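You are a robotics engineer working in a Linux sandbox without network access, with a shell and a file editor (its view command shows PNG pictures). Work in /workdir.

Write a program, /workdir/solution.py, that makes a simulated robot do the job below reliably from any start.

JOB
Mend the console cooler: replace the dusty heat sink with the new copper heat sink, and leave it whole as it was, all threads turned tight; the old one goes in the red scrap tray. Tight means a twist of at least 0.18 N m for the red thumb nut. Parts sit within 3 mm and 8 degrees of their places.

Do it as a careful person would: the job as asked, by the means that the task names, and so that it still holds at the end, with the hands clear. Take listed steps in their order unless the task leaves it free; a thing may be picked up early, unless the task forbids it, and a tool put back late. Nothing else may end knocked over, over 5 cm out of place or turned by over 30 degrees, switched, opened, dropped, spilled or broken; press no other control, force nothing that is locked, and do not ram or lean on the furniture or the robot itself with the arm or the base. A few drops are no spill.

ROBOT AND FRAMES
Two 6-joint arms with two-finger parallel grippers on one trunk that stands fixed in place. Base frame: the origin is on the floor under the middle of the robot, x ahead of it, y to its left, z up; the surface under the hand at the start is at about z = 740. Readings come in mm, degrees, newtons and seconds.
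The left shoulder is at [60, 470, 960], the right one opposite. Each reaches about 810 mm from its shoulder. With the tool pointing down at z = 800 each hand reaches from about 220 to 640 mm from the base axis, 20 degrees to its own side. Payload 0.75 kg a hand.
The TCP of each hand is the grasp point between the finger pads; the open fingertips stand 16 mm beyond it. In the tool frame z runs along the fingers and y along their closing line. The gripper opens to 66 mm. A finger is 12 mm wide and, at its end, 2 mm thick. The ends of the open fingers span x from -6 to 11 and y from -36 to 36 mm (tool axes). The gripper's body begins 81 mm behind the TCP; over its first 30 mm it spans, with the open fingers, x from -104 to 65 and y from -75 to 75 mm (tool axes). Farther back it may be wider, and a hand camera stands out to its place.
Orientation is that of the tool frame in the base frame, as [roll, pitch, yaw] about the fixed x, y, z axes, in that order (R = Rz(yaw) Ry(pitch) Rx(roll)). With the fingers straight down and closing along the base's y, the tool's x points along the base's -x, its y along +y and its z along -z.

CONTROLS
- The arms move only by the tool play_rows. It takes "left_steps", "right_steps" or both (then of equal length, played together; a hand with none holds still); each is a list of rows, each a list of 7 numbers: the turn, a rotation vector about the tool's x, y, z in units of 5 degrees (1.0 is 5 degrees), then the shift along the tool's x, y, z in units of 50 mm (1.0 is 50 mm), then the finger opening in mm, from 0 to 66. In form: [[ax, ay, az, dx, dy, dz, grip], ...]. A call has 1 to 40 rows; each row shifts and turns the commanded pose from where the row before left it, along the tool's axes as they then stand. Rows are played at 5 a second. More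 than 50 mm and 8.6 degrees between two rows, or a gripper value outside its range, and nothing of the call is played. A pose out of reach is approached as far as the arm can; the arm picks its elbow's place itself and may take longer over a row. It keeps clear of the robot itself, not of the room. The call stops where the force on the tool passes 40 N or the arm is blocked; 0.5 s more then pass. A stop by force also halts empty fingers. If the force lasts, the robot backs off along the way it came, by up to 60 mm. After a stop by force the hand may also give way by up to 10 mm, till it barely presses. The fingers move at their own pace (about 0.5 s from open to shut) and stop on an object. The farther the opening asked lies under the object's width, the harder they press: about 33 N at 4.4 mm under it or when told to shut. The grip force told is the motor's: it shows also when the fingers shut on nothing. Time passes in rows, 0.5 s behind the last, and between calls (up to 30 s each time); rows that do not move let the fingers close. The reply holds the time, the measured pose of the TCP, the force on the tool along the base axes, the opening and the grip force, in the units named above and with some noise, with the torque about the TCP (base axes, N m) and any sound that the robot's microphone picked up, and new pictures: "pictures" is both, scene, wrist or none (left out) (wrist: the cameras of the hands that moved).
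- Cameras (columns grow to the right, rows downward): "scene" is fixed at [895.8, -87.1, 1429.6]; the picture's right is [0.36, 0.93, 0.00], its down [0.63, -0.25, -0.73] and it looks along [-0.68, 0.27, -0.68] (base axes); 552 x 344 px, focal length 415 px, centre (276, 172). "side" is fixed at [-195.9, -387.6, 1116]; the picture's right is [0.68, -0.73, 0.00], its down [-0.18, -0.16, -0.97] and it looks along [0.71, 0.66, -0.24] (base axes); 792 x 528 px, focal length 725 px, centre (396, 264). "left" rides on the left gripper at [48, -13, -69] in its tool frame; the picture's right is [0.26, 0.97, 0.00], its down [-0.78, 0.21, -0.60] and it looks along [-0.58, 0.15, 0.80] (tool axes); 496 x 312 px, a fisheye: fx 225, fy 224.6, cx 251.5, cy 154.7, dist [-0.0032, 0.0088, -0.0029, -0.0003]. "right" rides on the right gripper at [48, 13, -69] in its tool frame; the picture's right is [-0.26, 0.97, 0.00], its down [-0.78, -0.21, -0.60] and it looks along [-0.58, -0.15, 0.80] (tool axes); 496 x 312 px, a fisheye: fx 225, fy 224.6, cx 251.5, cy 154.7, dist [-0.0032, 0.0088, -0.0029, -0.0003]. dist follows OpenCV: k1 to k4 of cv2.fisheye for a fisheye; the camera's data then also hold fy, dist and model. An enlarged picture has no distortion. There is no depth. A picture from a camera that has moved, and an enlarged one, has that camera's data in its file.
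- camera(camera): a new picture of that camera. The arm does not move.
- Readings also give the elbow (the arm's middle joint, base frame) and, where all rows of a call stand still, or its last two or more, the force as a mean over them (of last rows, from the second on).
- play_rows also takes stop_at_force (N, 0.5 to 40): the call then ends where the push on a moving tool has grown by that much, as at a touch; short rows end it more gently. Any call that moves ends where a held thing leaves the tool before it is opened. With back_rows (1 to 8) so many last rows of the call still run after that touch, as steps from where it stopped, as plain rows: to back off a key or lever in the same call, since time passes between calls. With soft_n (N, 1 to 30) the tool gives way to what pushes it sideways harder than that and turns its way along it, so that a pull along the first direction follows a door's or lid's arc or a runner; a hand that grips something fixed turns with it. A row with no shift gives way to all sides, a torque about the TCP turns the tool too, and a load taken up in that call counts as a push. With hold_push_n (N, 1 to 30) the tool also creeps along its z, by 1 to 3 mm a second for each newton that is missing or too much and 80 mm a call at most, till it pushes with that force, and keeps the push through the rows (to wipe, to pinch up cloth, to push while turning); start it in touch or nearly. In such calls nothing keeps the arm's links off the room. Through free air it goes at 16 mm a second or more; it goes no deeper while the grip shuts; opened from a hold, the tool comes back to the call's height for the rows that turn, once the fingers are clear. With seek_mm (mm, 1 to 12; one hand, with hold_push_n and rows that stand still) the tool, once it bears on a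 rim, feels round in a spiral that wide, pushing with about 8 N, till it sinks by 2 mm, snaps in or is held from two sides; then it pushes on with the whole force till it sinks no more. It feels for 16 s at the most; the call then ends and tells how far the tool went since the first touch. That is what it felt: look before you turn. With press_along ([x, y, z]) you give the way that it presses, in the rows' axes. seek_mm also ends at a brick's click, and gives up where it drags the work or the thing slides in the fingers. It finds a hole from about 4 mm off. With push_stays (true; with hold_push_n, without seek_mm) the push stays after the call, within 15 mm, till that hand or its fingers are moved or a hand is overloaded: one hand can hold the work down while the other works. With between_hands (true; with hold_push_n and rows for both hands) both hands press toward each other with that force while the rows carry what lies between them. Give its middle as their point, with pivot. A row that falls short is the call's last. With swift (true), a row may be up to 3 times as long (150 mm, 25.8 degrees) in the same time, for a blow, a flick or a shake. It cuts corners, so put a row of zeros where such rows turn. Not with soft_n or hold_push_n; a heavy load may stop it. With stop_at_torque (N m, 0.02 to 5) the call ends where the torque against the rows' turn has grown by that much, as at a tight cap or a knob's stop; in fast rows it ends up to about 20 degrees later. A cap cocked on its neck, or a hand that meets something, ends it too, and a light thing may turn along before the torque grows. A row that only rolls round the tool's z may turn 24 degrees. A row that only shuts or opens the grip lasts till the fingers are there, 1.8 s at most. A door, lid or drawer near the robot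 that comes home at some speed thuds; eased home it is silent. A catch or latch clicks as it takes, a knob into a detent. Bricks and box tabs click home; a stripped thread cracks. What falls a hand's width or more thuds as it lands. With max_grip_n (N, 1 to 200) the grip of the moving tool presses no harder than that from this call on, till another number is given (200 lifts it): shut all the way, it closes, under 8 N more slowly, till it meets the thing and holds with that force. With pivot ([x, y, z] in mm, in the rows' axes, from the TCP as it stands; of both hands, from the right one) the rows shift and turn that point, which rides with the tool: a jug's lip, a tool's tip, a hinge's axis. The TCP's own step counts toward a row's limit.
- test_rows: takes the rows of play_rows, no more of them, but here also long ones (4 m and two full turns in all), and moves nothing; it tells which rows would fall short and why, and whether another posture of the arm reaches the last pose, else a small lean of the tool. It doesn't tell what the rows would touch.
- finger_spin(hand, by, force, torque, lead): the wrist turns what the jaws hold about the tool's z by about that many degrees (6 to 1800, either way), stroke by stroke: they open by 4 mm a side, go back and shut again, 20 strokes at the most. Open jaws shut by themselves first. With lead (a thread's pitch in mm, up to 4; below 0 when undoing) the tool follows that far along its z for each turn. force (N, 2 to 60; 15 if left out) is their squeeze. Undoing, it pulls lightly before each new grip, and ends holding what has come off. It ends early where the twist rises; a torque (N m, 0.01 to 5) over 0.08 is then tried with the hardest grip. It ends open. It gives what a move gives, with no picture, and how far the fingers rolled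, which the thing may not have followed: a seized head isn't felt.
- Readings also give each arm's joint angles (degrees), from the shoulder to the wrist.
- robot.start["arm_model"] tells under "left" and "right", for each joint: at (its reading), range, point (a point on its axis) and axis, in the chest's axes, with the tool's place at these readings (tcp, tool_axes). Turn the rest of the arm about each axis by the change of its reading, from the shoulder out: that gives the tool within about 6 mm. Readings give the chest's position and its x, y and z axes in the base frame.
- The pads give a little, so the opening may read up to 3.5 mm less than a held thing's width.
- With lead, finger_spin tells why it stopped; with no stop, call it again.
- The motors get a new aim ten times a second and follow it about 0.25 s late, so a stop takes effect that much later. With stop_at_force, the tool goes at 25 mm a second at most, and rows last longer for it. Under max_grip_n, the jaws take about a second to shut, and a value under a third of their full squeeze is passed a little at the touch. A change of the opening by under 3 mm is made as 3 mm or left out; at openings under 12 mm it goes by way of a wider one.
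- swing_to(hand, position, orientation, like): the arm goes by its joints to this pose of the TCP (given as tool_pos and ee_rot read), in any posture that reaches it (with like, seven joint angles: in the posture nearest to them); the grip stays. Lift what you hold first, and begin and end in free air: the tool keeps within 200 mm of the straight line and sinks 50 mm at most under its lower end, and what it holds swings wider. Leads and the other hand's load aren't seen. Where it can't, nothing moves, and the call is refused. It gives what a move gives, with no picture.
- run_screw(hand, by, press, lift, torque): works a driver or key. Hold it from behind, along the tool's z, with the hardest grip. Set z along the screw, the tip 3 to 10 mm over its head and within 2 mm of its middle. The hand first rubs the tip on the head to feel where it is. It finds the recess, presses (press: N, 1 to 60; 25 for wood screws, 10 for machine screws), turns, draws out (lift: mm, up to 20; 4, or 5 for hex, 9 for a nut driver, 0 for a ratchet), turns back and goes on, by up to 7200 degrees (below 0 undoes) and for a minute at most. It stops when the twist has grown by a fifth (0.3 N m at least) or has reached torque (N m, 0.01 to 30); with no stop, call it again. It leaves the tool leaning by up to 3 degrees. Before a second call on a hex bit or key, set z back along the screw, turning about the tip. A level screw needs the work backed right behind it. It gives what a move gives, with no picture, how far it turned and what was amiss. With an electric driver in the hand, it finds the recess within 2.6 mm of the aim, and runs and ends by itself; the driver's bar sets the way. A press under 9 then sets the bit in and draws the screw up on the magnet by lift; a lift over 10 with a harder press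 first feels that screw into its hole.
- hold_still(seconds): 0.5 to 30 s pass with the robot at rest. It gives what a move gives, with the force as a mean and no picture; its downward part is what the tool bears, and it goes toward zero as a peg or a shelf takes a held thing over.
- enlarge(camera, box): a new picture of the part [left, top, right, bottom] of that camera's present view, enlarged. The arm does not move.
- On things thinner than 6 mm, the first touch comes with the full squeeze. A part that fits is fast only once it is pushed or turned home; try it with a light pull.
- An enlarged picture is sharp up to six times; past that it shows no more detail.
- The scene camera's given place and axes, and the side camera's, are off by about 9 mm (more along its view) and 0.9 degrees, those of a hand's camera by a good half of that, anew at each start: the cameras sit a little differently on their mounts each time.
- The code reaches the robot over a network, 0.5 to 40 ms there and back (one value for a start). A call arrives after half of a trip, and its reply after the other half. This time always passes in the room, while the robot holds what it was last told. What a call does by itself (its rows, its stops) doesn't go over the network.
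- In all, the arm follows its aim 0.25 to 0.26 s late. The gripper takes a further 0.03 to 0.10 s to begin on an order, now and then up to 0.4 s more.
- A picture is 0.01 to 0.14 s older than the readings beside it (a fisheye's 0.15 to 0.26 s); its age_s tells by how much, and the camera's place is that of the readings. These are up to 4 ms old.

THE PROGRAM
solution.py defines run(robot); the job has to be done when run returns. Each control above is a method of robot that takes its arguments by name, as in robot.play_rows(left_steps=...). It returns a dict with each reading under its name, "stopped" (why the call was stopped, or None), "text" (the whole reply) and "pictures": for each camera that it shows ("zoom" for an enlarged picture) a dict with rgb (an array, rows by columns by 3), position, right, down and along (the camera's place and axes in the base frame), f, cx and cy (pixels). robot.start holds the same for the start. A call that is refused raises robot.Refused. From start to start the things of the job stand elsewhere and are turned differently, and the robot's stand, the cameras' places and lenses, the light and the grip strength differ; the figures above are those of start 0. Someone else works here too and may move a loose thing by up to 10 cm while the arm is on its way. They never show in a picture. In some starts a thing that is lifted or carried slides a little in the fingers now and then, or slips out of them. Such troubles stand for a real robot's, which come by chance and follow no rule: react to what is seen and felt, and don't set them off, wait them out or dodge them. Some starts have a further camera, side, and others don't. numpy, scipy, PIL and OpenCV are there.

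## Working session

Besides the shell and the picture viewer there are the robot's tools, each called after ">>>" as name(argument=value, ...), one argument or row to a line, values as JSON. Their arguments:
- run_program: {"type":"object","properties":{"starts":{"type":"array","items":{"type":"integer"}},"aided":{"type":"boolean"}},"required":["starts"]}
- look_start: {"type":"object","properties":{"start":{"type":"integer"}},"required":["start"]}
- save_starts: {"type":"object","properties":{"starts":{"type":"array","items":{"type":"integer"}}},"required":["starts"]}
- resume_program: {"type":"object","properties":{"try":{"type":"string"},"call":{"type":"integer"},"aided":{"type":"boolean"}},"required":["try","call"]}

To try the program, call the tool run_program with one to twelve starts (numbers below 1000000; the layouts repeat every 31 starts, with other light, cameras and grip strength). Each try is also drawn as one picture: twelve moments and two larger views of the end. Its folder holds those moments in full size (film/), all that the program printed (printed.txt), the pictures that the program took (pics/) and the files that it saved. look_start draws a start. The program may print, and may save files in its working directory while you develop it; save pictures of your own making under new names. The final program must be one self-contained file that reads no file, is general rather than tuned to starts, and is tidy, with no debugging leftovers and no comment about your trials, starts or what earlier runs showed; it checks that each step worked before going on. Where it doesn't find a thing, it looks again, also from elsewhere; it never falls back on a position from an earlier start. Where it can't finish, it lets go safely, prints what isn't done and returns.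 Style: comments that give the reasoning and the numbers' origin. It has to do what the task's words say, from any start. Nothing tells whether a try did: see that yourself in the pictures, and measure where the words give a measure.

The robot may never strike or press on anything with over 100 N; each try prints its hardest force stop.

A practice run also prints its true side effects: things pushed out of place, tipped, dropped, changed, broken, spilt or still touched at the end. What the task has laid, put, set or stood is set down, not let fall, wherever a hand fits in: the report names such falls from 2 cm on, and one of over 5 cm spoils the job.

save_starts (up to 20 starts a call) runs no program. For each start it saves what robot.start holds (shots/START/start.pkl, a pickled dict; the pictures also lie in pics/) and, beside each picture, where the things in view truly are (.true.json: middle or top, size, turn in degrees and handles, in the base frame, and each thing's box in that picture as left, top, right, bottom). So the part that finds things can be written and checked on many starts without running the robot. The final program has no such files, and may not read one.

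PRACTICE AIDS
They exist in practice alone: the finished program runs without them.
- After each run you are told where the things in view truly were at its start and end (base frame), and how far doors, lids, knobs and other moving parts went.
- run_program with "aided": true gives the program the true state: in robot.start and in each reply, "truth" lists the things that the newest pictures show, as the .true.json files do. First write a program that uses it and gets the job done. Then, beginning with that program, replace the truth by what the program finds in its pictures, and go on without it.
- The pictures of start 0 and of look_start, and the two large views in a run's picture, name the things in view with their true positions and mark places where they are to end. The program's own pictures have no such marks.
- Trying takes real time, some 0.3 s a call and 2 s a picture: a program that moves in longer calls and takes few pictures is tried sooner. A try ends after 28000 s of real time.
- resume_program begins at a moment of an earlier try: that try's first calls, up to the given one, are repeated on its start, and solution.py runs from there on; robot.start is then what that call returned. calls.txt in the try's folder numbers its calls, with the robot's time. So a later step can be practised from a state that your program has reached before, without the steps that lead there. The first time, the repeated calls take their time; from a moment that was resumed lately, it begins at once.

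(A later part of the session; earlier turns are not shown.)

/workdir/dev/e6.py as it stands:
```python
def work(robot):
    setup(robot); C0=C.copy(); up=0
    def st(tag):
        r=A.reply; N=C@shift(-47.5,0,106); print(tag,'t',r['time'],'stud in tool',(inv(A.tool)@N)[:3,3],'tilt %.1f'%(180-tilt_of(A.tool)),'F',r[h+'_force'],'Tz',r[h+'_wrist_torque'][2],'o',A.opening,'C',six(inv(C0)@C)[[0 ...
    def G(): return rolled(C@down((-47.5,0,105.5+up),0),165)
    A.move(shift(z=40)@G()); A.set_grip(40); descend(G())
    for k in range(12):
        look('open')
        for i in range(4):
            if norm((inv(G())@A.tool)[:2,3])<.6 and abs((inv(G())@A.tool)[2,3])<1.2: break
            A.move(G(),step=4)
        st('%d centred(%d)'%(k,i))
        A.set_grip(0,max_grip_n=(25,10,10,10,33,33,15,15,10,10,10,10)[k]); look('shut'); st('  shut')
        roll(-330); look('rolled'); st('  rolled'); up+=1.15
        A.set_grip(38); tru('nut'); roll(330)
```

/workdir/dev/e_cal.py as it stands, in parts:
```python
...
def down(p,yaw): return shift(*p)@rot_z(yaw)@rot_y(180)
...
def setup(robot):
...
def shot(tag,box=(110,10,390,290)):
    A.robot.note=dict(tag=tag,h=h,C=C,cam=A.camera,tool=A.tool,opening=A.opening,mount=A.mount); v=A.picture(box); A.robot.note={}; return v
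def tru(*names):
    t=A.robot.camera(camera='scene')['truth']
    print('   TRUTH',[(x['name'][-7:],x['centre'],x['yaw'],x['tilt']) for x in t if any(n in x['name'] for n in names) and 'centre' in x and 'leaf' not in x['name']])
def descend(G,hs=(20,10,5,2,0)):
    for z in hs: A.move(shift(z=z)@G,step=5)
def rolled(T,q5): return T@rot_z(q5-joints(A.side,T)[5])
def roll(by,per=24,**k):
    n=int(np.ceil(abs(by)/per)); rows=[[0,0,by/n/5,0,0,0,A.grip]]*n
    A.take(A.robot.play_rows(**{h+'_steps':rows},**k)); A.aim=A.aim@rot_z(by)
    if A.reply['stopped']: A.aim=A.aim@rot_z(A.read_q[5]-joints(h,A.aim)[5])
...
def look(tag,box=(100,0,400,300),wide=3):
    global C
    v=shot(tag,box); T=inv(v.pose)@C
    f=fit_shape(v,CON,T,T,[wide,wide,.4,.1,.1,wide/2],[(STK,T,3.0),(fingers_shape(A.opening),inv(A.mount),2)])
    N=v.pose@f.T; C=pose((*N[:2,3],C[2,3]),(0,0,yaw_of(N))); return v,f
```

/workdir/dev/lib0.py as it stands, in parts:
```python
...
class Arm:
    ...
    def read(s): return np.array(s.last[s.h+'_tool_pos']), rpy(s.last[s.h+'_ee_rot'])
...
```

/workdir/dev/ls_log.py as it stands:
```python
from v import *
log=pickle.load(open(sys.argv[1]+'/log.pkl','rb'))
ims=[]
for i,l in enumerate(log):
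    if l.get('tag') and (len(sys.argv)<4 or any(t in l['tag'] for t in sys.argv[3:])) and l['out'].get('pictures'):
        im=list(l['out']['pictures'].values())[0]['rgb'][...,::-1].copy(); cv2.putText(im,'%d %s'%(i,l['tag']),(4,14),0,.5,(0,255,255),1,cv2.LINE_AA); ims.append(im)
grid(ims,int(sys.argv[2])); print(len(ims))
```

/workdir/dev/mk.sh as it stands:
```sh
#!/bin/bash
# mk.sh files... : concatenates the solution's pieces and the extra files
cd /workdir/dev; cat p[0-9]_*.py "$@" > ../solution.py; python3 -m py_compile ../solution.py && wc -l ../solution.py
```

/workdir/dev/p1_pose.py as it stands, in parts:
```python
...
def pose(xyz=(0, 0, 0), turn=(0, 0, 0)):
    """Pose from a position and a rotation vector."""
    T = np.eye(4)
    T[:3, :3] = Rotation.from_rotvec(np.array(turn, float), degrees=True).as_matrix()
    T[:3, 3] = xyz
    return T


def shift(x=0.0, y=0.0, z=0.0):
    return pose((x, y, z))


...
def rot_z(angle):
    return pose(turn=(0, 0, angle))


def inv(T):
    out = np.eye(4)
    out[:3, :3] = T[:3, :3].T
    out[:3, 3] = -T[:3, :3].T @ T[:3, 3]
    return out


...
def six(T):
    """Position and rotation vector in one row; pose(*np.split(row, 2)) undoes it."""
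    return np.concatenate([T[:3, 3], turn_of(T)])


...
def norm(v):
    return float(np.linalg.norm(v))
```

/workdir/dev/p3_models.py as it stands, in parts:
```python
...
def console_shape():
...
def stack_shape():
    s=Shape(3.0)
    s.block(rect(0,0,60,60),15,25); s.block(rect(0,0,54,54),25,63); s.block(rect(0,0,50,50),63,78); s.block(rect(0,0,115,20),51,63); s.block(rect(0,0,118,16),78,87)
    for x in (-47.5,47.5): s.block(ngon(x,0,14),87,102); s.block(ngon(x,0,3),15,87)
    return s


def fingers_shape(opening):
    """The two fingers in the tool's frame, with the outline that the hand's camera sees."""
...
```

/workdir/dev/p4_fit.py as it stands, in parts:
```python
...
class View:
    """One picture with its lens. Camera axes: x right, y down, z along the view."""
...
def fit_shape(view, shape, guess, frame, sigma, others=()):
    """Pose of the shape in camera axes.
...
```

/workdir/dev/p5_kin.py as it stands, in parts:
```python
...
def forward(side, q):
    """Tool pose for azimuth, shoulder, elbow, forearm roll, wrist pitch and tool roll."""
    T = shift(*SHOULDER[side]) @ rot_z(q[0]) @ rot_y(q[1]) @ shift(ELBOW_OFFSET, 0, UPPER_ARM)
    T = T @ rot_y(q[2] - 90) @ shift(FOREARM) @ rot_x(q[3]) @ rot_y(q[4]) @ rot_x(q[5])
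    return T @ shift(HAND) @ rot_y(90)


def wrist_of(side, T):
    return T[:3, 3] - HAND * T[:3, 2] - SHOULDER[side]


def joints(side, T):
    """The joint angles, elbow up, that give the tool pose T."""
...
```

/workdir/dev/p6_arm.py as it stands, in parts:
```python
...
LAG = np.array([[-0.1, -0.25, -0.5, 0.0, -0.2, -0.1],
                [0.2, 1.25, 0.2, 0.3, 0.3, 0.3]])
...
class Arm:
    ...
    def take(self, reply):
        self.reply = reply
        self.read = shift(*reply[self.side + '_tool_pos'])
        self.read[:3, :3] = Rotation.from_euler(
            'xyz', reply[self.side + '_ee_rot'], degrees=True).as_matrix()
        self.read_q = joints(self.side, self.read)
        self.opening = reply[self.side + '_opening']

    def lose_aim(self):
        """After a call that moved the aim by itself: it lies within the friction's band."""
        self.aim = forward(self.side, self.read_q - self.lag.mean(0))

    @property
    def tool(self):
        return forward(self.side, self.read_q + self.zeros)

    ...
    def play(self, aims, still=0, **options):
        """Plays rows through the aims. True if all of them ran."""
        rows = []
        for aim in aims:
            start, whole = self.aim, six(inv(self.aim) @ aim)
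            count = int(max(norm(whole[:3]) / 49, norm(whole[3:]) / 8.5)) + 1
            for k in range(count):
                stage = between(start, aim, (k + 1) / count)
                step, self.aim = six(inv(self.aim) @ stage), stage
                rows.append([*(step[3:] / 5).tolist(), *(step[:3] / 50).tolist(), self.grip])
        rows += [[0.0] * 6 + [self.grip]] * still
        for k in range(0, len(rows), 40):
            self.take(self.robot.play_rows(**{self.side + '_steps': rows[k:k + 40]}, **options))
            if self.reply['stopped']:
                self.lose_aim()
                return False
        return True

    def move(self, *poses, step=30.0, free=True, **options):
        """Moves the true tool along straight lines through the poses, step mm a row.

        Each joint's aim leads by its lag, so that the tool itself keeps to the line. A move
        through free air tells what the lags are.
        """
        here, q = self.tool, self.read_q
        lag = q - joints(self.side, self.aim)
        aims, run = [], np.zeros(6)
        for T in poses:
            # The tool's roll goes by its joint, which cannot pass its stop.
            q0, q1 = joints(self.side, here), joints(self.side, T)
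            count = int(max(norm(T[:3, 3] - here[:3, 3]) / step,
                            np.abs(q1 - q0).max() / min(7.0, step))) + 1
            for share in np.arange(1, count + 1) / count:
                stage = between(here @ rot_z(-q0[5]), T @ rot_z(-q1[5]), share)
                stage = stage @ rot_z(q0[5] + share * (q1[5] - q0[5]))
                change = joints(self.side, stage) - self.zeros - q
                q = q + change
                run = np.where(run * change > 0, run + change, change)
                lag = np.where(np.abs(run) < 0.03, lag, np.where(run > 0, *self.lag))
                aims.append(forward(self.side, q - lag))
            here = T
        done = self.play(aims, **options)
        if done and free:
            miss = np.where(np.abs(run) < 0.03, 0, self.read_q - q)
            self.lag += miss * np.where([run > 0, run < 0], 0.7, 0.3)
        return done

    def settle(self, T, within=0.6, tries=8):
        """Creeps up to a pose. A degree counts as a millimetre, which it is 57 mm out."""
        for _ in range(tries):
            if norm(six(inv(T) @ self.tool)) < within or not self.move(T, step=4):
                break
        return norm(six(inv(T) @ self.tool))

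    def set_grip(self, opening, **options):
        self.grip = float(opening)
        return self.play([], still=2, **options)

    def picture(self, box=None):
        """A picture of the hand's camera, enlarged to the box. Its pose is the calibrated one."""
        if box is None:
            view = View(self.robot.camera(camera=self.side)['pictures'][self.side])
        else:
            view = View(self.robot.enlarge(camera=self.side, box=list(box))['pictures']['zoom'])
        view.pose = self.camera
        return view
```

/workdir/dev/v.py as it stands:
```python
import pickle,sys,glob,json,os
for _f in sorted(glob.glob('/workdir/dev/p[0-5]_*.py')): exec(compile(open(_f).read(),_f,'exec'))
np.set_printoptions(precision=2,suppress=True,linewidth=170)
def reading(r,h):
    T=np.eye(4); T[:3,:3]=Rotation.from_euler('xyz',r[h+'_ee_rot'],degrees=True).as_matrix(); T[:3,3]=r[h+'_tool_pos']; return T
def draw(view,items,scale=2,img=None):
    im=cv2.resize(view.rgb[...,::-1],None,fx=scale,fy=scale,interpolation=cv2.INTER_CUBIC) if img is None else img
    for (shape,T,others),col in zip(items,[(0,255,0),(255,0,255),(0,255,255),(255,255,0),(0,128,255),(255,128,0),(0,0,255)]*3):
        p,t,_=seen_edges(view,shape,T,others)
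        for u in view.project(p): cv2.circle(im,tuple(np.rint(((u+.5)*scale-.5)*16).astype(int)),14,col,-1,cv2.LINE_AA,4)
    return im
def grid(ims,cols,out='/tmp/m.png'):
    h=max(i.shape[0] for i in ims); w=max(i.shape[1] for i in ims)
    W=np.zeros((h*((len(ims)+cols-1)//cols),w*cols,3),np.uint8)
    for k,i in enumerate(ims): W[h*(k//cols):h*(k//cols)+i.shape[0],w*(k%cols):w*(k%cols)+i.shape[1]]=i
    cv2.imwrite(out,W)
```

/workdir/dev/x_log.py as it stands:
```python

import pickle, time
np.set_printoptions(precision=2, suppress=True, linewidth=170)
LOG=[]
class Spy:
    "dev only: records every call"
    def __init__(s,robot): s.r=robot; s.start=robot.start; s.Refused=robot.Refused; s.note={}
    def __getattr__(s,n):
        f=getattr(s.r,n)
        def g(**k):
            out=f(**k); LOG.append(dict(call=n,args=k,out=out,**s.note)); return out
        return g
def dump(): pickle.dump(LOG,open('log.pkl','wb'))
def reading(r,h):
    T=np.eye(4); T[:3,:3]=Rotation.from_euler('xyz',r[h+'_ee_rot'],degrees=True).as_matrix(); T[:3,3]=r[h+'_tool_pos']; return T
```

>>> run_program(
  starts=[0],
  aided=true,
)

```text
start 0: the program ran to its end; ended at 445 s after 241 calls; force stops 1, the hardest at 40 N; side effects: none; picture: runs/012_start0/film.png
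truly, at the start (base frame, mm): open games console middle [369.0, 101.0, 801.0], turned -86.0 degrees; copper heat sink middle [449.0, -75.0, 768.0], turned -17.0 degrees; blue air collar middle [374.0, 102.0, 813.0], turned -86.0 degrees; processor fan middle [374.0, 102.0, 822.0], turned -86.0 degrees; clamp bar middle [374.0, 102.0, 834.0], turned -86.0 degrees; red thumb nut middle [371.0, 149.0, 846.0], turned -86.0 degrees; red thumb nut middle [377.0, 54.0, 846.0], turned -86.0 degrees; dusty heat sink middle [374.0, 102.0, 787.0], turned -86.0 degrees; scrap tray top [416.0, 305.0, 756.0], turned -91.0 degrees; beige job board middle [356.0, 62.0, 746.0], turned -91.0 degrees; console cooler leaflet middle [635.0, 13.0, 873.0], turned -102.0 degrees; red scrap tray middle [416.0, 305.0, 766.0], turned -91.0 degrees
truly, at the end (base frame, mm): open games console middle [353.0, 97.0, 801.0], turned -80.0 degrees; copper heat sink middle [449.0, -75.0, 768.0], turned -17.0 degrees; blue air collar middle [358.0, 98.0, 813.0], turned -79.0 degrees; processor fan middle [358.0, 98.0, 822.0], turned -79.0 degrees; clamp bar middle [358.0, 98.0, 834.0], turned -79.0 degrees; red thumb nut middle [349.0, 145.0, 847.0], turned 157.0 degrees; red thumb nut middle [367.0, 50.0, 846.0], turned -80.0 degrees; dusty heat sink middle [358.0, 98.0, 787.0], turned -79.0 degrees; scrap tray top [303.0, 269.0, 756.0], turned -41.0 degrees
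t 208.3 stud in tool [-149.18  219.41  -59.1 ] tilt 17.1 F [15.7, -8.4, -1.7] Tz 0.1 o 38.0 C [ -2.35 -18.35   5.61] 
  shut t 211.1 stud in tool [-146.3   223.15  -58.67] tilt 17.0 F [2.9, -1.3, -1.8] Tz 0.05 o 0.0 C [  1.78 -18.63   5.17] 
  rolled t 214.5 stud in tool [-13.24 267.26 -58.72] tilt 17.1 F [-1.2, 0.4, -3.2] Tz -0.04 o 0.0 C [  1.78 -18.63   5.17] 
   TRUTH [('umb nut', [350.0, 145.0, 847.0], 157.0, 0), ('umb nut', [367.0, 51.0, 846.0], -80.0, 0)]
8 centred(3) t 253.3 stud in tool [-203.14  221.22 -112.65] tilt 32.4 F [14.4, -6.2, -2.1] Tz 0.14 o 38.0 C [  1.71 -18.89   5.36] 
  shut t 256.2 stud in tool [-200.08  223.63 -113.99] tilt 32.6 F [7.7, -3.2, -4.2] Tz 0.0 o 0.0 C [  1.75 -19.31   5.38] 
  rolled t 259.6 stud in tool [ -60.23  294.28 -113.75] tilt 32.7 F [9.4, -3.4, -2.6] Tz 0.02 o 0.0 C [  1.75 -19.31   5.38] 
   TRUTH [('umb nut', [350.0, 145.0, 847.0], 157.0, 0), ('umb nut', [367.0, 51.0, 846.0], -80.0, 0)]
9 centred(3) t 324.0 stud in tool [ 463.55 -152.34 -399.45] tilt 138.0 F [-7.2, 0.8, -4.7] Tz 0.0 o 38.0 C [  1.59 -17.73   5.77] stopped in row 16 (left hand): the arm was blocked; the commanded pose is now the measured one
  shut t 326.9 stud in tool [ 464.27 -151.83 -398.96] tilt 137.9 F [2.8, 0.6, 0.7] Tz -0.02 o 0.0 C [  1.59 -17.73   5.77] 
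  rolled t 329.5 stud in tool [-445.15 -199.88 -398.22] tilt 138.1 F [-1.5, -0.6, -1.6] Tz -0.06 o 0.0 C [  1.59 -17.73   5.77] 
   TRUTH [('umb nut', [349.0, 145.0, 847.0], 157.0, 0), ('umb nut', [367.0, 50.0, 846.0], -80.0, 0)]
10 centred(3) t 371.6 stud in tool [-307.52 -195.48 -544.92] tilt 151.6 F [1.6, -0.5, -2.7] Tz -0.08 o 38.0 C [  1.59 -17.73   5.77] 
  shut t 374.5 stud in tool [-308.07 -195.39 -545.59] tilt 151.5 F [0.5, -0.5, -3.2] Tz -0.11 o 0.0 C [  1.59 -17.73   5.77] 
  rolled t 377.9 stud in tool [-365.82   -6.17 -545.74] tilt 151.5 F [0.6, 0.6, -2.4] Tz 0.05 o 0.0 C [  1.59 -17.73   5.77] 
   TRUTH [('umb nut', [349.0, 145.0, 847.0], 157.0, 0), ('umb nut', [367.0, 50.0, 846.0], -80.0, 0)]
11 centred(3) t 434.1 stud in tool [ -64.93 -377.83 -308.01] tilt 154.1 F [3.1, 0.2, -0.3] Tz -0.01 o 38.0 C [  1.59 -17.73   5.77] 
  shut t 437.0 stud in tool [ -67.62 -377.74 -307.84] tilt 154.0 F [-4.6, 0.5, -1.7] Tz 0.03 o 0.0 C [  1.59 -17.73   5.77] 
  rolled t 440.4 stud in tool [-330.21 -196.35 -307.04] tilt 153.5 F [-9.0, 1.6, -2.6] Tz 0.0 o 0.0 C [  1.59 -17.73   5.77] 
   TRUTH [('umb nut', [349.0, 145.0, 847.0], 157.0, 0), ('umb nut', [367.0, 50.0, 846.0], -80.0, 0)]
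```

```bash
cd /workdir/dev; head -c 4600 ../runs/012_start0/printed.txt; python3 ls_log.py ../runs/012_start0 4 rolled
```

```text
mount [ 44.91  -3.94 -56.37] 0.9741103274740238
cal 0.8918154424106784 773
cal 0.9006792505519821 866
cal 0.8770649887249772 780
cal 0.9006524700053329 502
fit [ 1.19 -0.62  1.02 -3.38 -0.6   1.7  -0.19 -0.12  0.03 -0.17  0.11  0.15  0.17  0.13  0.06 -0.06] 0.9996361195529708
0 centred(3) t 36.4 stud in tool [-0.66  0.38 -0.66] tilt 0.2 F [-6.2, 6.7, 0.5] Tz -0.05 o 40.0 C [-0.44 -0.96  0.15] 
  shut t 37.7 stud in tool [-0.68  0.36 -0.86] tilt 0.2 F [-4.5, 3.6, -0.1] Tz -0.01 o 26.8 C [-0.37 -1.11  0.11] 
  rolled t 41.1 stud in tool [-0.66  0.2  -0.25] tilt 0.3 F [-2.8, 2.7, 2.8] Tz 0.01 o 26.4 C [-0.67  3.4   5.21] 
   TRUTH [('umb nut', [371.0, 149.0, 847.0], -138.0, 0), ('umb nut', [377.0, 54.0, 846.0], -86.0, 0)]
1 centred(3) t 48.8 stud in tool [-0.77 -0.63  1.04] tilt 0.2 F [8.3, -9.0, -2.4] Tz 0.01 o 38.2 C [1.33 7.04 4.9 ] 
  shut t 50.7 stud in tool [-5.28  0.34  1.09] tilt 0.3 F [6.7, -8.0, 0.2] Tz -0.07 o 26.6 C [-0.21 -1.47  0.16] 
  rolled t 53.5 stud in tool [-10.88  -6.68   0.16] tilt 1.5 F [-2.2, 2.5, 0.6] Tz -0.01 o 5.8 C [ 7.25 -1.63 -4.96] stopped in row 8 (left hand): the held thing left the tool; the commanded pose is now the measured one
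   TRUTH [('umb nut', [385.0, 141.0, 847.0], -28.0, 0), ('umb nut', [383.0, 45.0, 846.0], -91.0, 0)]
2 centred(3) t 82.3 stud in tool [-75.15  30.3    2.99] tilt 1.3 F [-9.4, 8.3, -0.4] Tz -0.01 o 38.0 C [ 6.56 -4.46 -3.62] 
  shut t 85.2 stud in tool [-85.82  36.     2.88] tilt 1.2 F [-5.7, 5.4, 1.1] Tz -0.01 o 0.0 C [  6.42 -11.81   1.09] 
  rolled t 88.8 stud in tool [-63.48  81.65   1.28] tilt 1.4 F [-0.2, 0.3, 0.8] Tz 0.01 o 0.0 C [  4.7  -15.99   7.58] 
   TRUTH [('umb nut', [350.0, 145.0, 847.0], 157.0, 0), ('umb nut', [367.0, 51.0, 846.0], -80.0, 0)]
3 centred(3) t 103.0 stud in tool [-108.5    73.42   -2.66] tilt 3.0 F [13.1, -10.9, -2.8] Tz 0.08 o 38.0 C [ -2.92 -17.43   4.53] 
  shut t 106.1 stud in tool [-104.57   79.28   -1.96] tilt 3.0 F [2.0, -1.5, -3.5] Tz -0.02 o 0.0 C [  3.1  -16.92   6.49] 
  rolled t 109.5 stud in tool [-47.81 123.41  -2.7 ] tilt 3.1 F [7.8, -6.0, -2.8] Tz 0.0 o 0.0 C [  5.28 -13.76  11.8 ] 
   TRUTH [('umb nut', [350.0, 145.0, 847.0], 157.0, 0), ('umb nut', [367.0, 51.0, 846.0], -80.0, 0)]
4 centred(3) t 117.2 stud in tool [-118.99   95.29   17.3 ] tilt 4.9 F [-9.3, 6.9, -1.4] Tz -0.05 o 38.0 C [ -0.36 -13.71  10.64] 
  shut t 118.3 stud in tool [-116.87   98.81   17.17] tilt 5.2 F [-8.0, 6.7, -1.6] Tz -0.02 o 0.0 C [  3.53 -16.68   6.63] 
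  rolled t 122.0 stud in tool [-50.91 144.6   16.4 ] tilt 5.1 F [-3.9, 3.6, 0.4] Tz 0.0 o 0.0 C [  3.89 -16.3    6.84] 
   TRUTH [('umb nut', [350.0, 145.0, 847.0], 157.0, 0), ('umb nut', [367.0, 51.0, 846.0], -80.0, 0)]
5 centred(3) t 142.0 stud in tool [-96.68 145.27  -5.05] tilt 10.8 F [10.3, -7.8, -2.6] Tz 0.05 o 38.0 C [ -4.96 -21.64   1.23] 
  shut t 143.2 stud in tool [-91.3  152.48  -6.57] tilt 11.1 F [5.9, -3.6, -3.6] Tz -0.07 o 0.0 C [  2.45 -17.82   6.1 ] 
  rolled t 146.8 stud in tool [  1.32 177.64  -7.23] tilt 11.2 F [5.8, -5.2, -2.8] Tz 0.05 o 0.0 C [  4.16 -15.82   6.94] 
   TRUTH [('umb nut', [350.0, 145.0, 847.0], 157.0, 0), ('umb nut', [367.0, 51.0, 846.0], -80.0, 0)]
6 centred(3) t 176.0 stud in tool [-118.15  225.62  -61.47] tilt 22.9 F [-2.6, 0.0, 3.1] Tz 0.13 o 38.0 C [  3.5  -14.48   5.84] 
  shut t 178.5 stud in tool [-120.07  227.59  -65.07] tilt 23.0 F [-5.4, 3.4, 0.8] Tz 0.02 o 0.0 C [  3.03 -17.46   6.52] 
  rolled t 181.9 stud in tool [ 11.65 257.66 -67.06] tilt 23.1 F [1.5, -1.2, 1.7] Tz 0.09 o 0.0 C [  3.03 -17.46   6.52] 
   TRUTH [('umb nut', [350.0, 145.0, 847.0], 157.0, 0), ('umb nut', [367.0, 51.0, 846.0], -80.0, 0)]
7 centred(3) t 208.3 stud in tool [-149.18  219.41  -59.1 ] tilt 17.1 F [15.7, -8.4, -1.7] Tz 0.1 o 38.0 C [ -2.35 -18.35   5.61] 
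  shut t 211.1 stud in tool [-146.3   223.15  -58.67] tilt 17.0 F [2.9, -1.3, -1.8] Tz 0.05 o 0.0 C [  1.78 -18.63   5.17] 
  rolled t 214.5 stud in tool [-13.24 267.26 -58.72] tilt 17.1 F [-1.2, 0.4, -3.2] Tz -0.04 o 0.0 C [  1.78 -18.63   5.17] 
   TRUTH [('umb nut', [350.0, 145.0, 847.0], 157.0, 0), ('umb nut', [367.0, 51.0, 846.0], -80.0, 0)]
8 centred(3) t 253.3 stud in tool [-203.14  221.22 -112.65] tilt 32.4 F [14.4, -6.2, -2.1] Tz 0.14 o 38.0 C [  1.71 -18.89   5.36] 
  shut t 256.2 stud in tool [-200.08  223.63 -113.99] tilt 32.6 F [7.7, -3.2, -4.2] Tz 0.0 o 0.0 C [  1.75 -19.31   5.38] 
  rolled t 259.6 stud in tool [ -60.23  294.28 -113.75] tilt 32.7 F [9.4, -3.4, -2.6] Tz 0.02 o 0.0 C [  1.75 -19.31   5.38] 
   TRUTH [('umb nut', [350.0, 145.0, 847.0], 157.0, 0), ('umb nut', [367.0, 51.0, 846.0],12
```

```bash
cd /workdir/dev; cat > g15.py <<'E'
from v import *
log=pickle.load(open('../runs/012_start0/log.pkl','rb')); L=[l for l in log if l.get('tag') in('open','shut','rolled')][:6]; ims=[]
CON=console_shape();STK=stack_shape(); C0=L[0]['C']
for l in L[1:5]:
    v=View(l['out']['pictures']['zoom']); T=inv(l['cam'])@C0; oth=[(STK,T,3.0),(fingers_shape(l['opening']),inv(l['mount']),2)]
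    f=fit_shape(v,CON,T,T,[3,3,.4,.1,.1,1.5],oth); print(f.share,f.count,six(inv(T)@f.T))
    ims.append(draw(v,[(CON,T,oth),(CON,f.T,oth)],1.5))
grid(ims,2)
E
python3 g15.py
```

```text
0.8604535793919591 226 [-0.37 -1.11 -0.18 -0.01  0.    0.11]
0.8583914051335596 259 [-0.67  3.41 -0.21 -0.01 -0.    5.21]
0.5775147172802856 242 [-0.04 -3.16 -0.55  0.03  0.06 -6.19]
0.8594871394276276 246 [-0.24 -1.47 -0.18 -0.    0.01  0.15]
```

View /tmp/m.png

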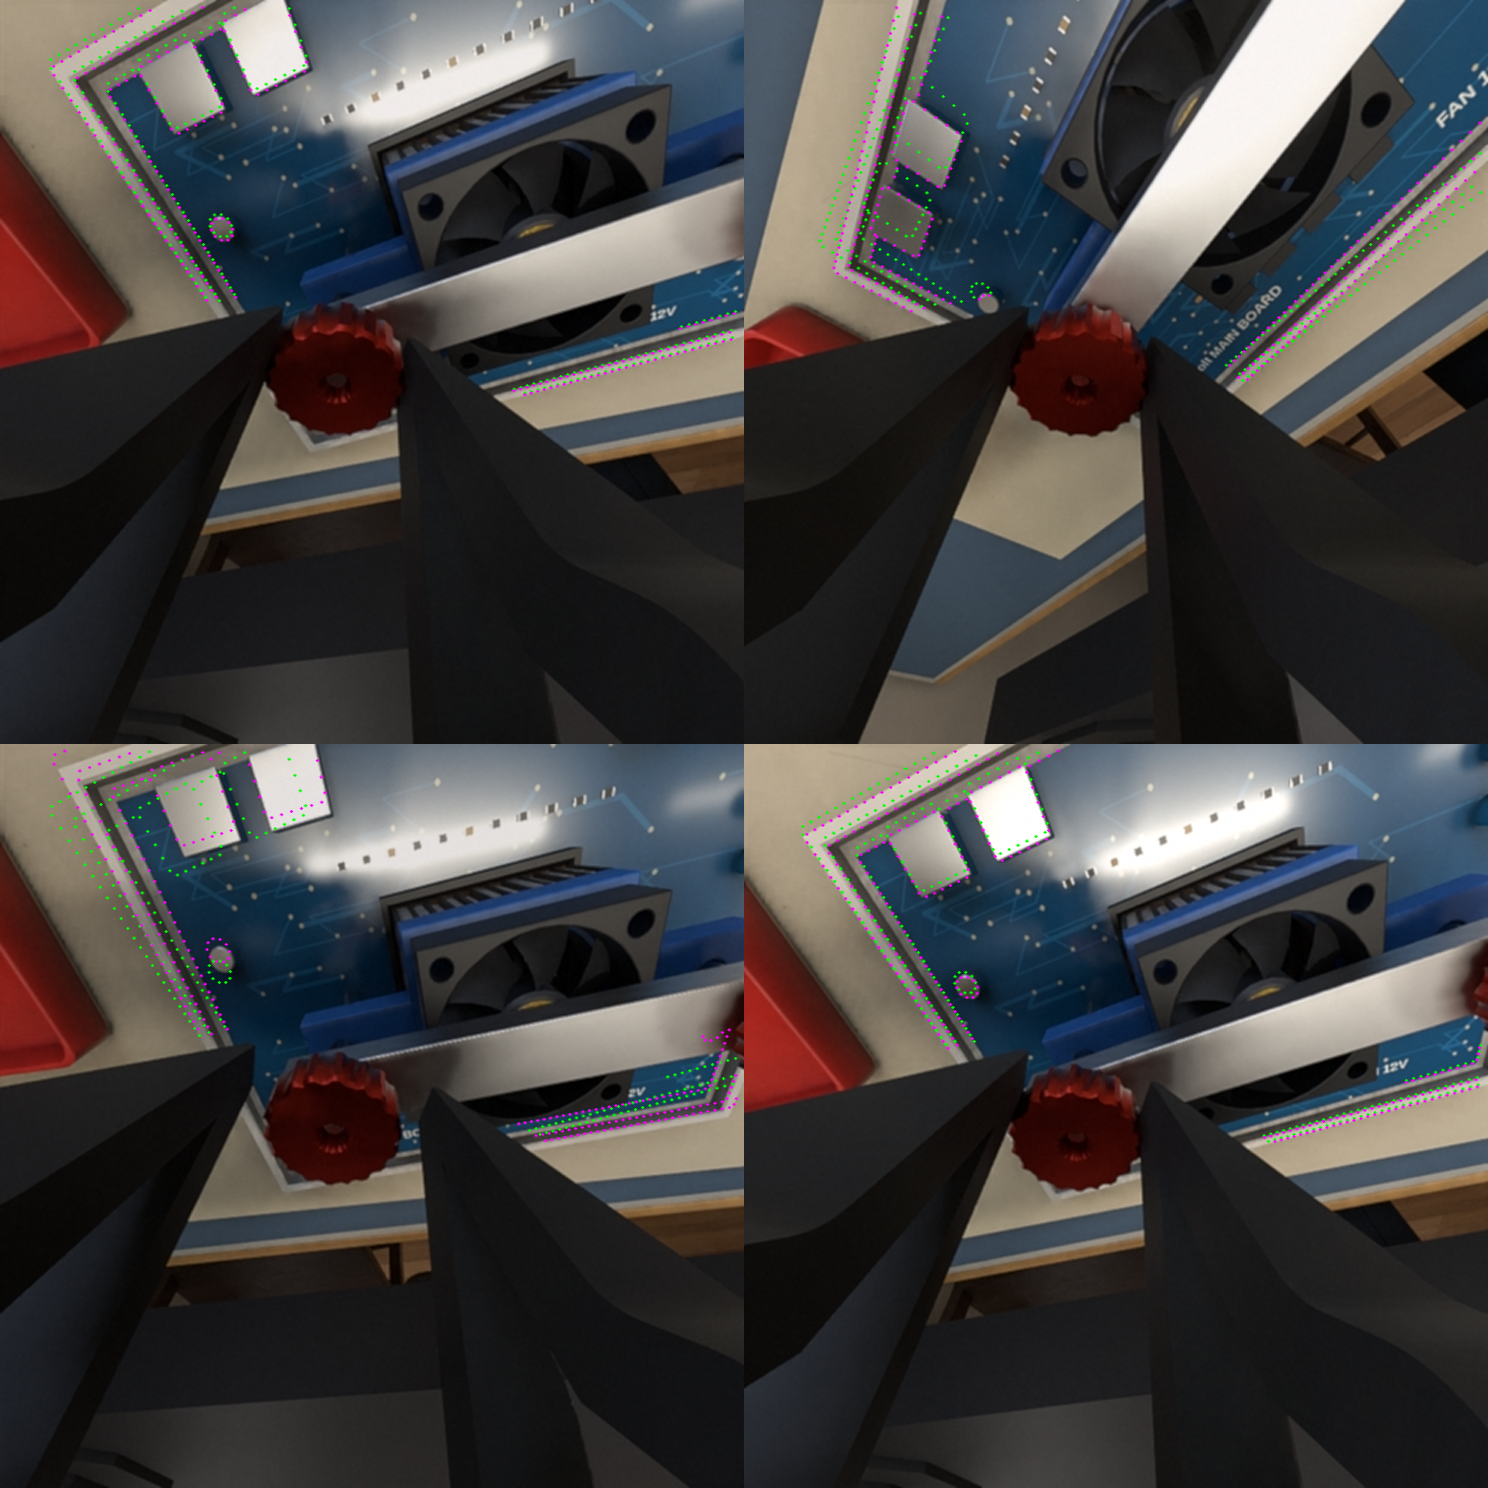

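```bash
cd /workdir/dev; python3 - <<'E'
import re
s=open('p6_arm.py').read()
s=s.replace('''            if self.reply['stopped']:
                self.lose_aim()
                return False
        return True
''','''            if self.reply['stopped']:       # the robot then takes its reading as the aim
                self.aim = self.read.copy()
                return False
        return True
''')
s=s.replace('''    def lose_aim(self):
        """After a call that moved the aim by itself: it lies within the friction's band."""
        self.aim = forward(self.side, self.read_q - self.lag.mean(0))

''','')
s=s.replace('''            start, whole = self.aim, six(inv(self.aim) @ aim)
            count = int(max(norm(whole[:3]) / 49, norm(whole[3:]) / 8.5)) + 1
''','''            start, whole = self.aim, six(inv(self.aim) @ aim)
            pure_roll = norm(whole[:5]) < 1e-6
            count = int(max(norm(whole[:3]) / 49, norm(whole[3:]) / (23.9 if pure_roll else 8.5))) + 1
''')
s=s.replace('''        if done and free:
            miss = np.where(np.abs(run) < 0.03, 0, self.read_q - q)
            self.lag += miss * np.where([run > 0, run < 0], 0.7, 0.3)
        return done
''','''        miss = np.where(np.abs(run) < 0.03, 0, self.read_q - q)
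        if done and np.abs(miss).max() > 3:     # more than any lag: the robot has cut the aim short
            self.aim = self.read.copy()
            return False
        if done and free:
            self.lag += miss * np.where([run > 0, run < 0], 0.55, 0.25)
            self.lag = np.clip(self.lag, LAG - 1, LAG + 1)
        return done

    def roll_to(self, angle, step=23.0, **options):
        """Turns the last joint alone to that reading."""
        by = angle - joints(self.side, self.aim)[5]
        count = int(abs(by) / step) + 1
        return self.play([self.aim @ rot_z(by * (k + 1) / count) for k in range(count)], **options)
''')
s=s.replace('''        if box is None:
            view =''','''        # A picture is up to 0.26 s older than the readings, so the arm has to be at rest.
        self.take(self.robot.hold_still(seconds=0.5))
        if box is None:
            view =''')
open('p6_arm.py','w').write(s)
s=open('e_cal.py').read()
s=s.replace('''A.robot.note=dict(tag=tag,h=h,C=C,cam=A.camera,tool=A.tool,opening=A.opening,mount=A.mount); v=A.picture(box); A.robot.note={}; return v''','''v=A.picture(box); LOG[-1].update(tag=tag,h=h,C=C,cam=A.camera,tool=A.tool,opening=A.opening,mount=A.mount); return v''')
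open('e_cal.py','w').write(s)
s=open('e6.py').read()
s=s.replace("roll(-330); look('rolled'); st('  rolled');","ok=A.roll_to(-167); print(A.reply['stopped']) if not ok else 0; look('rolled'); st('  rolled');").replace("roll(330)","A.roll_to(165)").replace("look('shut'); st('  shut')","st('  shut')").replace("        A.set_grip(38)","        if not ok: return\n        A.set_grip(38)")
open('e6.py','w').write(s)
E
./mk.sh x_log.py e_cal.py e6.py
```

```text
660 ../solution.py
```

>>> run_program(
  starts=[0],
  aided=true,
)

```text
start 0: the program ran to its end; ended at 211 s after 165 calls; force stops 0; side effects: none; picture: runs/013_start0/film.png
truly, at the start (base frame, mm): open games console middle [369.0, 101.0, 801.0], turned -86.0 degrees; copper heat sink middle [449.0, -75.0, 768.0], turned -17.0 degrees; blue air collar middle [374.0, 102.0, 813.0], turned -86.0 degrees; processor fan middle [374.0, 102.0, 822.0], turned -86.0 degrees; clamp bar middle [374.0, 102.0, 834.0], turned -86.0 degrees; red thumb nut middle [371.0, 149.0, 846.0], turned -86.0 degrees; red thumb nut middle [377.0, 54.0, 846.0], turned -86.0 degrees; dusty heat sink middle [374.0, 102.0, 787.0], turned -86.0 degrees; scrap tray top [416.0, 305.0, 756.0], turned -91.0 degrees; beige job board middle [356.0, 62.0, 746.0], turned -91.0 degrees; console cooler leaflet middle [635.0, 13.0, 873.0], turned -102.0 degrees; red scrap tray middle [416.0, 305.0, 766.0], turned -91.0 degrees
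truly, at the end (base frame, mm): open games console middle [369.0, 101.0, 801.0], turned -86.0 degrees; copper heat sink middle [449.0, -75.0, 768.0], turned -17.0 degrees; blue air collar middle [374.0, 101.0, 813.0], turned -86.0 degrees; processor fan middle [374.0, 101.0, 822.0], turned -86.0 degrees; clamp bar middle [374.0, 101.0, 834.0], turned -86.0 degrees; red thumb nut middle [371.0, 149.0, 852.0], turned -104.0 degrees; red thumb nut middle [378.0, 53.0, 846.0], turned -86.0 degrees; dusty heat sink middle [374.0, 101.0, 787.0], turned -86.0 degrees; scrap tray top [416.0, 305.0, 756.0], turned -91.0 degrees; beige job board middle [356.0, 61.0, 746.0], turned -91.0 degrees; red scrap tray middle [416.0, 305.0, 766.0], turned -91.0 degrees; console cooler leaflet middle [635.0, 13.0, 873.0], turned -102.0 degrees
18 -1.25  0.06] 
  rolled t 134.5 stud in tool [-1.41 -0.18 11.12] tilt 0.4 F [-1.1, 2.2, 0.8] Tz 0.03 o 26.4 C [-0.4  -0.95  0.06] 
   TRUTH [('umb nut', [371.0, 149.0, 852.0], 44.0, 0), ('umb nut', [378.0, 54.0, 846.0], -86.0, 0)]
7 centred(3) t 143.8 stud in tool [-0.36 -0.97  8.44] tilt 0.1 F [6.5, -6.7, -2.7] Tz 0.03 o 38.4 C [-0.18 -1.24  0.1 ] 
  shut t 145.5 stud in tool [-1.01  0.    8.63] tilt 0.4 F [4.2, -3.2, -0.1] Tz -0.04 o 26.4 C [-0.18 -1.24  0.1 ] 
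  rolled t 150.0 stud in tool [-0.59 -0.25  9.53] tilt 0.4 F [1.2, -1.5, 0.3] Tz -0.06 o 26.4 C [-0.66 -1.11  0.01] 
   TRUTH [('umb nut', [371.0, 149.0, 852.0], 14.0, 0), ('umb nut', [378.0, 54.0, 846.0], -86.0, 0)]
8 centred(2) t 157.4 stud in tool [-0.08  0.29  8.91] tilt 0.2 F [-6.4, 7.2, -1.0] Tz -0.06 o 38.4 C [-0.27 -1.19  0.06] 
  shut t 159.1 stud in tool [-0.56 -0.03  8.44] tilt 0.2 F [-1.3, 1.5, 1.1] Tz 0.02 o 26.6 C [-0.27 -1.19  0.06] 
  rolled t 163.7 stud in tool [-1.07  0.18  8.37] tilt 0.2 F [-3.7, 4.3, -0.5] Tz -0.02 o 26.6 C [-0.54 -1.03  0.  ] 
   TRUTH [('umb nut', [371.0, 149.0, 852.0], -15.0, 0), ('umb nut', [378.0, 53.0, 846.0], -86.0, 0)]
9 centred(1) t 170.4 stud in tool [-0.15 -0.16 10.54] tilt 0.1 F [8.0, -8.9, -2.7] Tz 0.0 o 37.6 C [-0.12 -1.22  0.09] 
  shut t 172.4 stud in tool [ 0.7   0.01 10.93] tilt 0.1 F [3.3, -3.6, -0.1] Tz -0.04 o 26.8 C [-0.12 -1.22  0.09] 
  rolled t 176.9 stud in tool [ 0.5 -0.1 11.6] tilt 0.1 F [6.4, -5.9, 0.2] Tz -0.02 o 26.8 C [-0.41 -0.99  0.03] 
   TRUTH [('umb nut', [371.0, 149.0, 852.0], -46.0, 0), ('umb nut', [378.0, 54.0, 846.0], -86.0, 0)]
10 centred(2) t 184.4 stud in tool [-0.21  0.13 10.13] tilt 0.1 F [-5.8, 6.4, -0.1] Tz 0.01 o 37.6 C [-0.23 -1.4   0.03] 
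  shut t 186.5 stud in tool [-0.57  0.1  10.24] tilt 0.2 F [-4.0, 3.8, 1.4] Tz 0.05 o 26.6 C [-0.23 -1.4   0.03] 
  rolled t 191.1 stud in tool [-0.51  0.44 10.23] tilt 0.2 F [-6.4, 7.5, 0.8] Tz -0.02 o 26.6 C [-0.24 -0.97  0.08] 
   TRUTH [('umb nut', [371.0, 149.0, 852.0], -75.0, 0), ('umb nut', [378.0, 53.0, 846.0], -86.0, 0)]
11 centred(3) t 200.0 stud in tool [-1.33  0.33 12.11] tilt 0.1 F [-6.8, 6.9, 0.1] Tz 0.0 o 37.6 C [-0.29 -1.08  0.09] 
  shut t 201.9 stud in tool [-1.49  0.09 12.11] tilt 0.1 F [-4.4, 4.6, 1.2] Tz -0.01 o 26.6 C [-0.29 -1.08  0.09] 
  rolled t 206.7 stud in tool [-1.14  0.05 12.3 ] tilt 0.1 F [-5.0, 5.8, 0.0] Tz 0.01 o 26.6 C [-0.28 -1.04  0.07] 
   TRUTH [('umb nut', [371.0, 149.0, 852.0], -104.0, 0), ('umb nut', [378.0, 53.0, 846.0], -86.0, 0)]
```

```bash
cd /workdir/dev; head -c 4600 ../runs/013_start0/printed.txt | tail -n +7; python3 ls_log.py ../runs/013_start0 4 rolled
```

```text
0 centred(3) t 42.0 stud in tool [-0.54  0.07  0.68] tilt 0.2 F [0.6, -1.5, 2.7] Tz 0.03 o 40.0 C [-0.41 -1.51  0.05] 
  shut t 43.3 stud in tool [ 0.33  0.35 -1.08] tilt 0.1 F [-0.5, 0.0, 5.2] Tz 0.09 o 26.8 C [-0.41 -1.51  0.05] 
  rolled t 48.0 stud in tool [ 0.6   0.23 -0.31] tilt 0.2 F [-0.7, 3.8, 5.8] Tz -0.09 o 26.4 C [-0.68 -0.93  0.05] 
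   TRUTH [('umb nut', [371.0, 149.0, 847.0], -137.0, 0), ('umb nut', [377.0, 54.0, 846.0], -86.0, 0)]
1 centred(1) t 54.8 stud in tool [-0.01 -0.58  1.19] tilt 0.1 F [2.4, -2.4, -3.5] Tz 0.04 o 38.4 C [-0.28 -1.47  0.02] 
  shut t 56.7 stud in tool [-0.2   0.47  1.38] tilt 0.2 F [3.3, -4.0, 0.1] Tz -0.03 o 26.6 C [-0.28 -1.47  0.02] 
  rolled t 61.5 stud in tool [-0.24  0.19  2.37] tilt 0.1 F [0.1, -0.3, -0.2] Tz -0.04 o 26.6 C [-0.56 -1.2   0.06] 
   TRUTH [('umb nut', [371.0, 149.0, 848.0], -167.0, 0), ('umb nut', [377.0, 54.0, 846.0], -86.0, 0)]
2 centred(3) t 69.6 stud in tool [0.2  0.37 1.47] tilt 0.1 F [1.8, -2.0, -4.3] Tz 0.05 o 37.6 C [-0.54 -1.53 -0.03] 
  shut t 71.3 stud in tool [-1.03  0.17  2.68] tilt 0.3 F [2.3, -2.3, -1.6] Tz -0.06 o 26.6 C [-0.54 -1.53 -0.03] 
  rolled t 75.9 stud in tool [-0.82  0.13  3.49] tilt 0.4 F [3.2, -3.7, 0.2] Tz -0.09 o 26.6 C [-0.45 -0.98  0.07] 
   TRUTH [('umb nut', [371.0, 149.0, 849.0], 163.0, 0), ('umb nut', [378.0, 54.0, 846.0], -86.0, 0)]
3 centred(3) t 84.7 stud in tool [-1.1   0.19  3.32] tilt 0.3 F [-3.7, 4.6, 2.0] Tz -0.02 o 37.6 C [-0.3  -1.31  0.08] 
  shut t 86.4 stud in tool [-1.72  0.57  2.63] tilt 0.5 F [-0.5, 1.2, 3.6] Tz 0.03 o 26.6 C [-0.3  -1.31  0.08] 
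  rolled t 91.1 stud in tool [-1.49  0.29  3.13] tilt 0.4 F [-4.0, 3.1, 3.7] Tz 0.0 o 26.6 C [-0.51 -1.01 -0.01] 
   TRUTH [('umb nut', [371.0, 149.0, 850.0], 133.0, 0), ('umb nut', [378.0, 54.0, 846.0], -86.0, 0)]
4 centred(3) t 99.2 stud in tool [-0.52 -0.04  4.46] tilt 0.2 F [8.6, -8.5, -2.6] Tz 0.01 o 37.6 C [-0.43 -1.25  0.06] 
  shut t 100.3 stud in tool [-0.44 -0.1   4.56] tilt 0.2 F [7.7, -8.6, 0.1] Tz 0.01 o 26.0 C [-0.43 -1.25  0.06] 
  rolled t 104.9 stud in tool [-0.31  0.1   5.22] tilt 0.4 F [8.2, -9.1, 0.2] Tz -0.07 o 26.0 C [-0.68 -1.29  0.01] 
   TRUTH [('umb nut', [371.0, 149.0, 851.0], 103.0, 0), ('umb nut', [377.0, 54.0, 846.0], -86.0, 0)]
5 centred(3) t 113.5 stud in tool [-0.82 -0.13  6.56] tilt 0.2 F [-5.1, 4.7, 1.2] Tz 0.08 o 38.0 C [-0.61 -1.25  0.05] 
  shut t 114.7 stud in tool [-0.55  0.08  6.15] tilt 0.1 F [-9.0, 10.3, 1.4] Tz -0.06 o 26.0 C [-0.61 -1.25  0.05] 
  rolled t 119.2 stud in tool [-0.36  0.14  6.92] tilt 0.2 F [-4.6, 5.6, 6.0] Tz 0.02 o 26.0 C [-0.34 -0.96  0.09] 
   TRUTH [('umb nut', [371.0, 149.0, 852.0], 73.0, 0), ('umb nut', [378.0, 54.0, 846.0], -86.0, 0)]
6 centred(3) t 128.3 stud in tool [ 0.47 -0.5   6.84] tilt 0.2 F [0.9, 0.3, -4.6] Tz -0.02 o 38.0 C [-0.18 -1.25  0.06] 
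  shut t 129.9 stud in tool [-1.38  0.47  9.41] tilt 0.4 F [5.1, -4.9, 0.2] Tz 0.03 o 26.4 C [-0.18 -1.25  0.06] 
  rolled t 134.5 stud in tool [-1.41 -0.18 11.12] tilt 0.4 F [-1.1, 2.2, 0.8] Tz 0.03 o 26.4 C [-0.4  -0.95  0.06] 
   TRUTH [('umb nut', [371.0, 149.0, 852.0], 44.0, 0), ('umb nut', [378.0, 54.0, 846.0], -86.0, 0)]
7 centred(3) t 143.8 stud in tool [-0.36 -0.97  8.44] tilt 0.1 F [6.5, -6.7, -2.7] Tz 0.03 o 38.4 C [-0.18 -1.24  0.1 ] 
  shut t 145.5 stud in tool [-1.01  0.    8.63] tilt 0.4 F [4.2, -3.2, -0.1] Tz -0.04 o 26.4 C [-0.18 -1.24  0.1 ] 
  rolled t 150.0 stud in tool [-0.59 -0.25  9.53] tilt 0.4 F [1.2, -1.5, 0.3] Tz -0.06 o 26.4 C [-0.66 -1.11  0.01] 
   TRUTH [('umb nut', [371.0, 149.0, 852.0], 14.0, 0), ('umb nut', [378.0, 54.0, 846.0], -86.0, 0)]
8 centred(2) t 157.4 stud in tool [-0.08  0.29  8.91] tilt 0.2 F [-6.4, 7.2, -1.0] Tz -0.06 o 38.4 C [-0.27 -1.19  0.06] 
  shut t 159.1 stud in tool [-0.56 -0.03  8.44] tilt 0.2 F [-1.3, 1.5, 1.1] Tz 0.02 o 26.6 C [-0.27 -1.19  0.06] 
  rolled t 163.7 stud in tool [-1.07  0.18  8.37] tilt 0.2 F [-3.7, 4.3, -0.5] Tz -0.02 o 26.6 C [-0.54 -1.03  0.  ] 
   TRUTH [('umb nut', [371.0, 149.0, 852.0], -15.0, 0), ('umb nut', [378.0, 53.0, 846.0], -86.0, 0)]
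9 centred(1) t 170.4 stud in tool [-0.15 -0.16 10.54] tilt 0.1 F [8.0, -8.9, -2.7] Tz 0.0 o 37.6 C [-0.12 -1.22  0.09] 
  shut t 172.4 stud in tool [ 0.7   0.01 10.93] tilt 0.1 F [3.3, -3.6, -0.1] Tz -0.04 o 26.8 C [-0.12 -1.22  0.09] 
  rolled t 176.9 stud i12
```

```bash
cd /workdir/dev; cat > e7.py <<'E'
def state(tag,T=None):
    r=A.reply; print(tag,'t',r['time'],'' if T is None else (inv(T)@A.tool)[:3,3],'F',r[h+'_force'],'o',A.opening,r['stopped'] or '')
def ok_roll(G):
    "the same grasp or its half turn, whichever keeps the roll in range"
    return G if abs(joints(h,G)[5])<150 else G@rot_z(180)
def carry(G,P,tag,open_to,up=60):
    A.move(shift(z=8)@G,step=2,free=False); state(' lift8',G); A.move(shift(z=up)@G,step=4); state(' lifted',G); shot(tag+' held')
    top=max(G[2,3]+up,900)
    A.move(shift(z=top-G[2,3])@G,shift(z=top-P[2,3])@P,shift(z=30)@P); descend(P,(10,4)); A.move(shift(z=-2)@P,step=2,free=False); state(' set',P)
    A.set_grip(open_to); A.move(shift(z=30)@P,step=6); A.set_grip(66); A.move(shift(z=100)@P)
def tour(tag,X,hs,n=5,box=(150,30,350,230)):
    for k in range(n):
        W=X@down((0,0,hs[k%len(hs)]),k*360/n+10)@shift(-8 if k%2 else 12,0,0)
        q=joints(h,W)
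        if abs(q[5])>168 or norm(wrist_of(h,W))>597: continue
        A.move(W); shot(tag,box); LOG[-1]['X']=X
def work(robot):
    setup(robot)
    table=lambda x,y,yw:B@pose((x,y,-12),(0,0,yw))
    for sx,X in ((-47.5,B@shift(-285,-95,0)),(47.5,table(-340,-90,0))):
        up=0
        def G(): return rolled(C@down((sx,0,105.5+up),0),165)
        A.move(shift(z=60)@G()); A.set_grip(40); descend(G())
        for k in range(7):
            if k: A.set_grip(38); A.roll_to(165)
            look('open')
            for i in range(3):
                if norm((inv(G())@A.tool)[:2,3])<.7 and abs((inv(G())@A.tool)[2,3])<1.2: break
                A.move(G(),step=4)
            A.set_grip(0,max_grip_n=25 if k==0 else 12); A.roll_to(-167); up=min(6,up+1.15)
        g=A.tool; state('nut off')
        carry(g,rolled(X@down((0,0,18.5),0),0),'nut',40,30); tru('nut')
        if sx<0: tour('nut',X,(35,50),4,(190,60,310,180))
    tour('bar on',C,(125,140),5)
    for tag,z0,dz,X,op in (('bar',78,17.5,B@pose((-200,-95,0)),30),('fan',63,19,table(-350,40,0),66),('collar',51,18,B@pose((-235,-40,0)),66),('sink',19,35,B@pose((-245,55,4)),66)):
        grasp=down((2.5,0,dz),0); G=C@shift(z=z0)@grasp
        if abs(joints(h,G)[5])>150: grasp=rot_z(180)@grasp; G=C@shift(z=z0)@grasp
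        A.move(shift(z=100)@G,shift(z=45)@G); look(tag+' hover'); G=C@shift(z=z0)@grasp
        A.set_grip(op); descend(G); state(tag+' down',G); shot(tag+' down'); A.set_grip(0,max_grip_n=20); state(' shut',G)
        carry(G,X@grasp,tag,op); tru(tag,'console')
        tour(tag,X,(dz+35,dz+55),5)
        A.move(shift(z=900-A.tool[2,3])@A.tool)
        tour('after '+tag,C,(120,135),4 if tag!='sink' else 7)
        A.move(shift(z=30)@A.tool)
E
./mk.sh x_log.py e_cal.py e7.py
```

```text
688 ../solution.py
```

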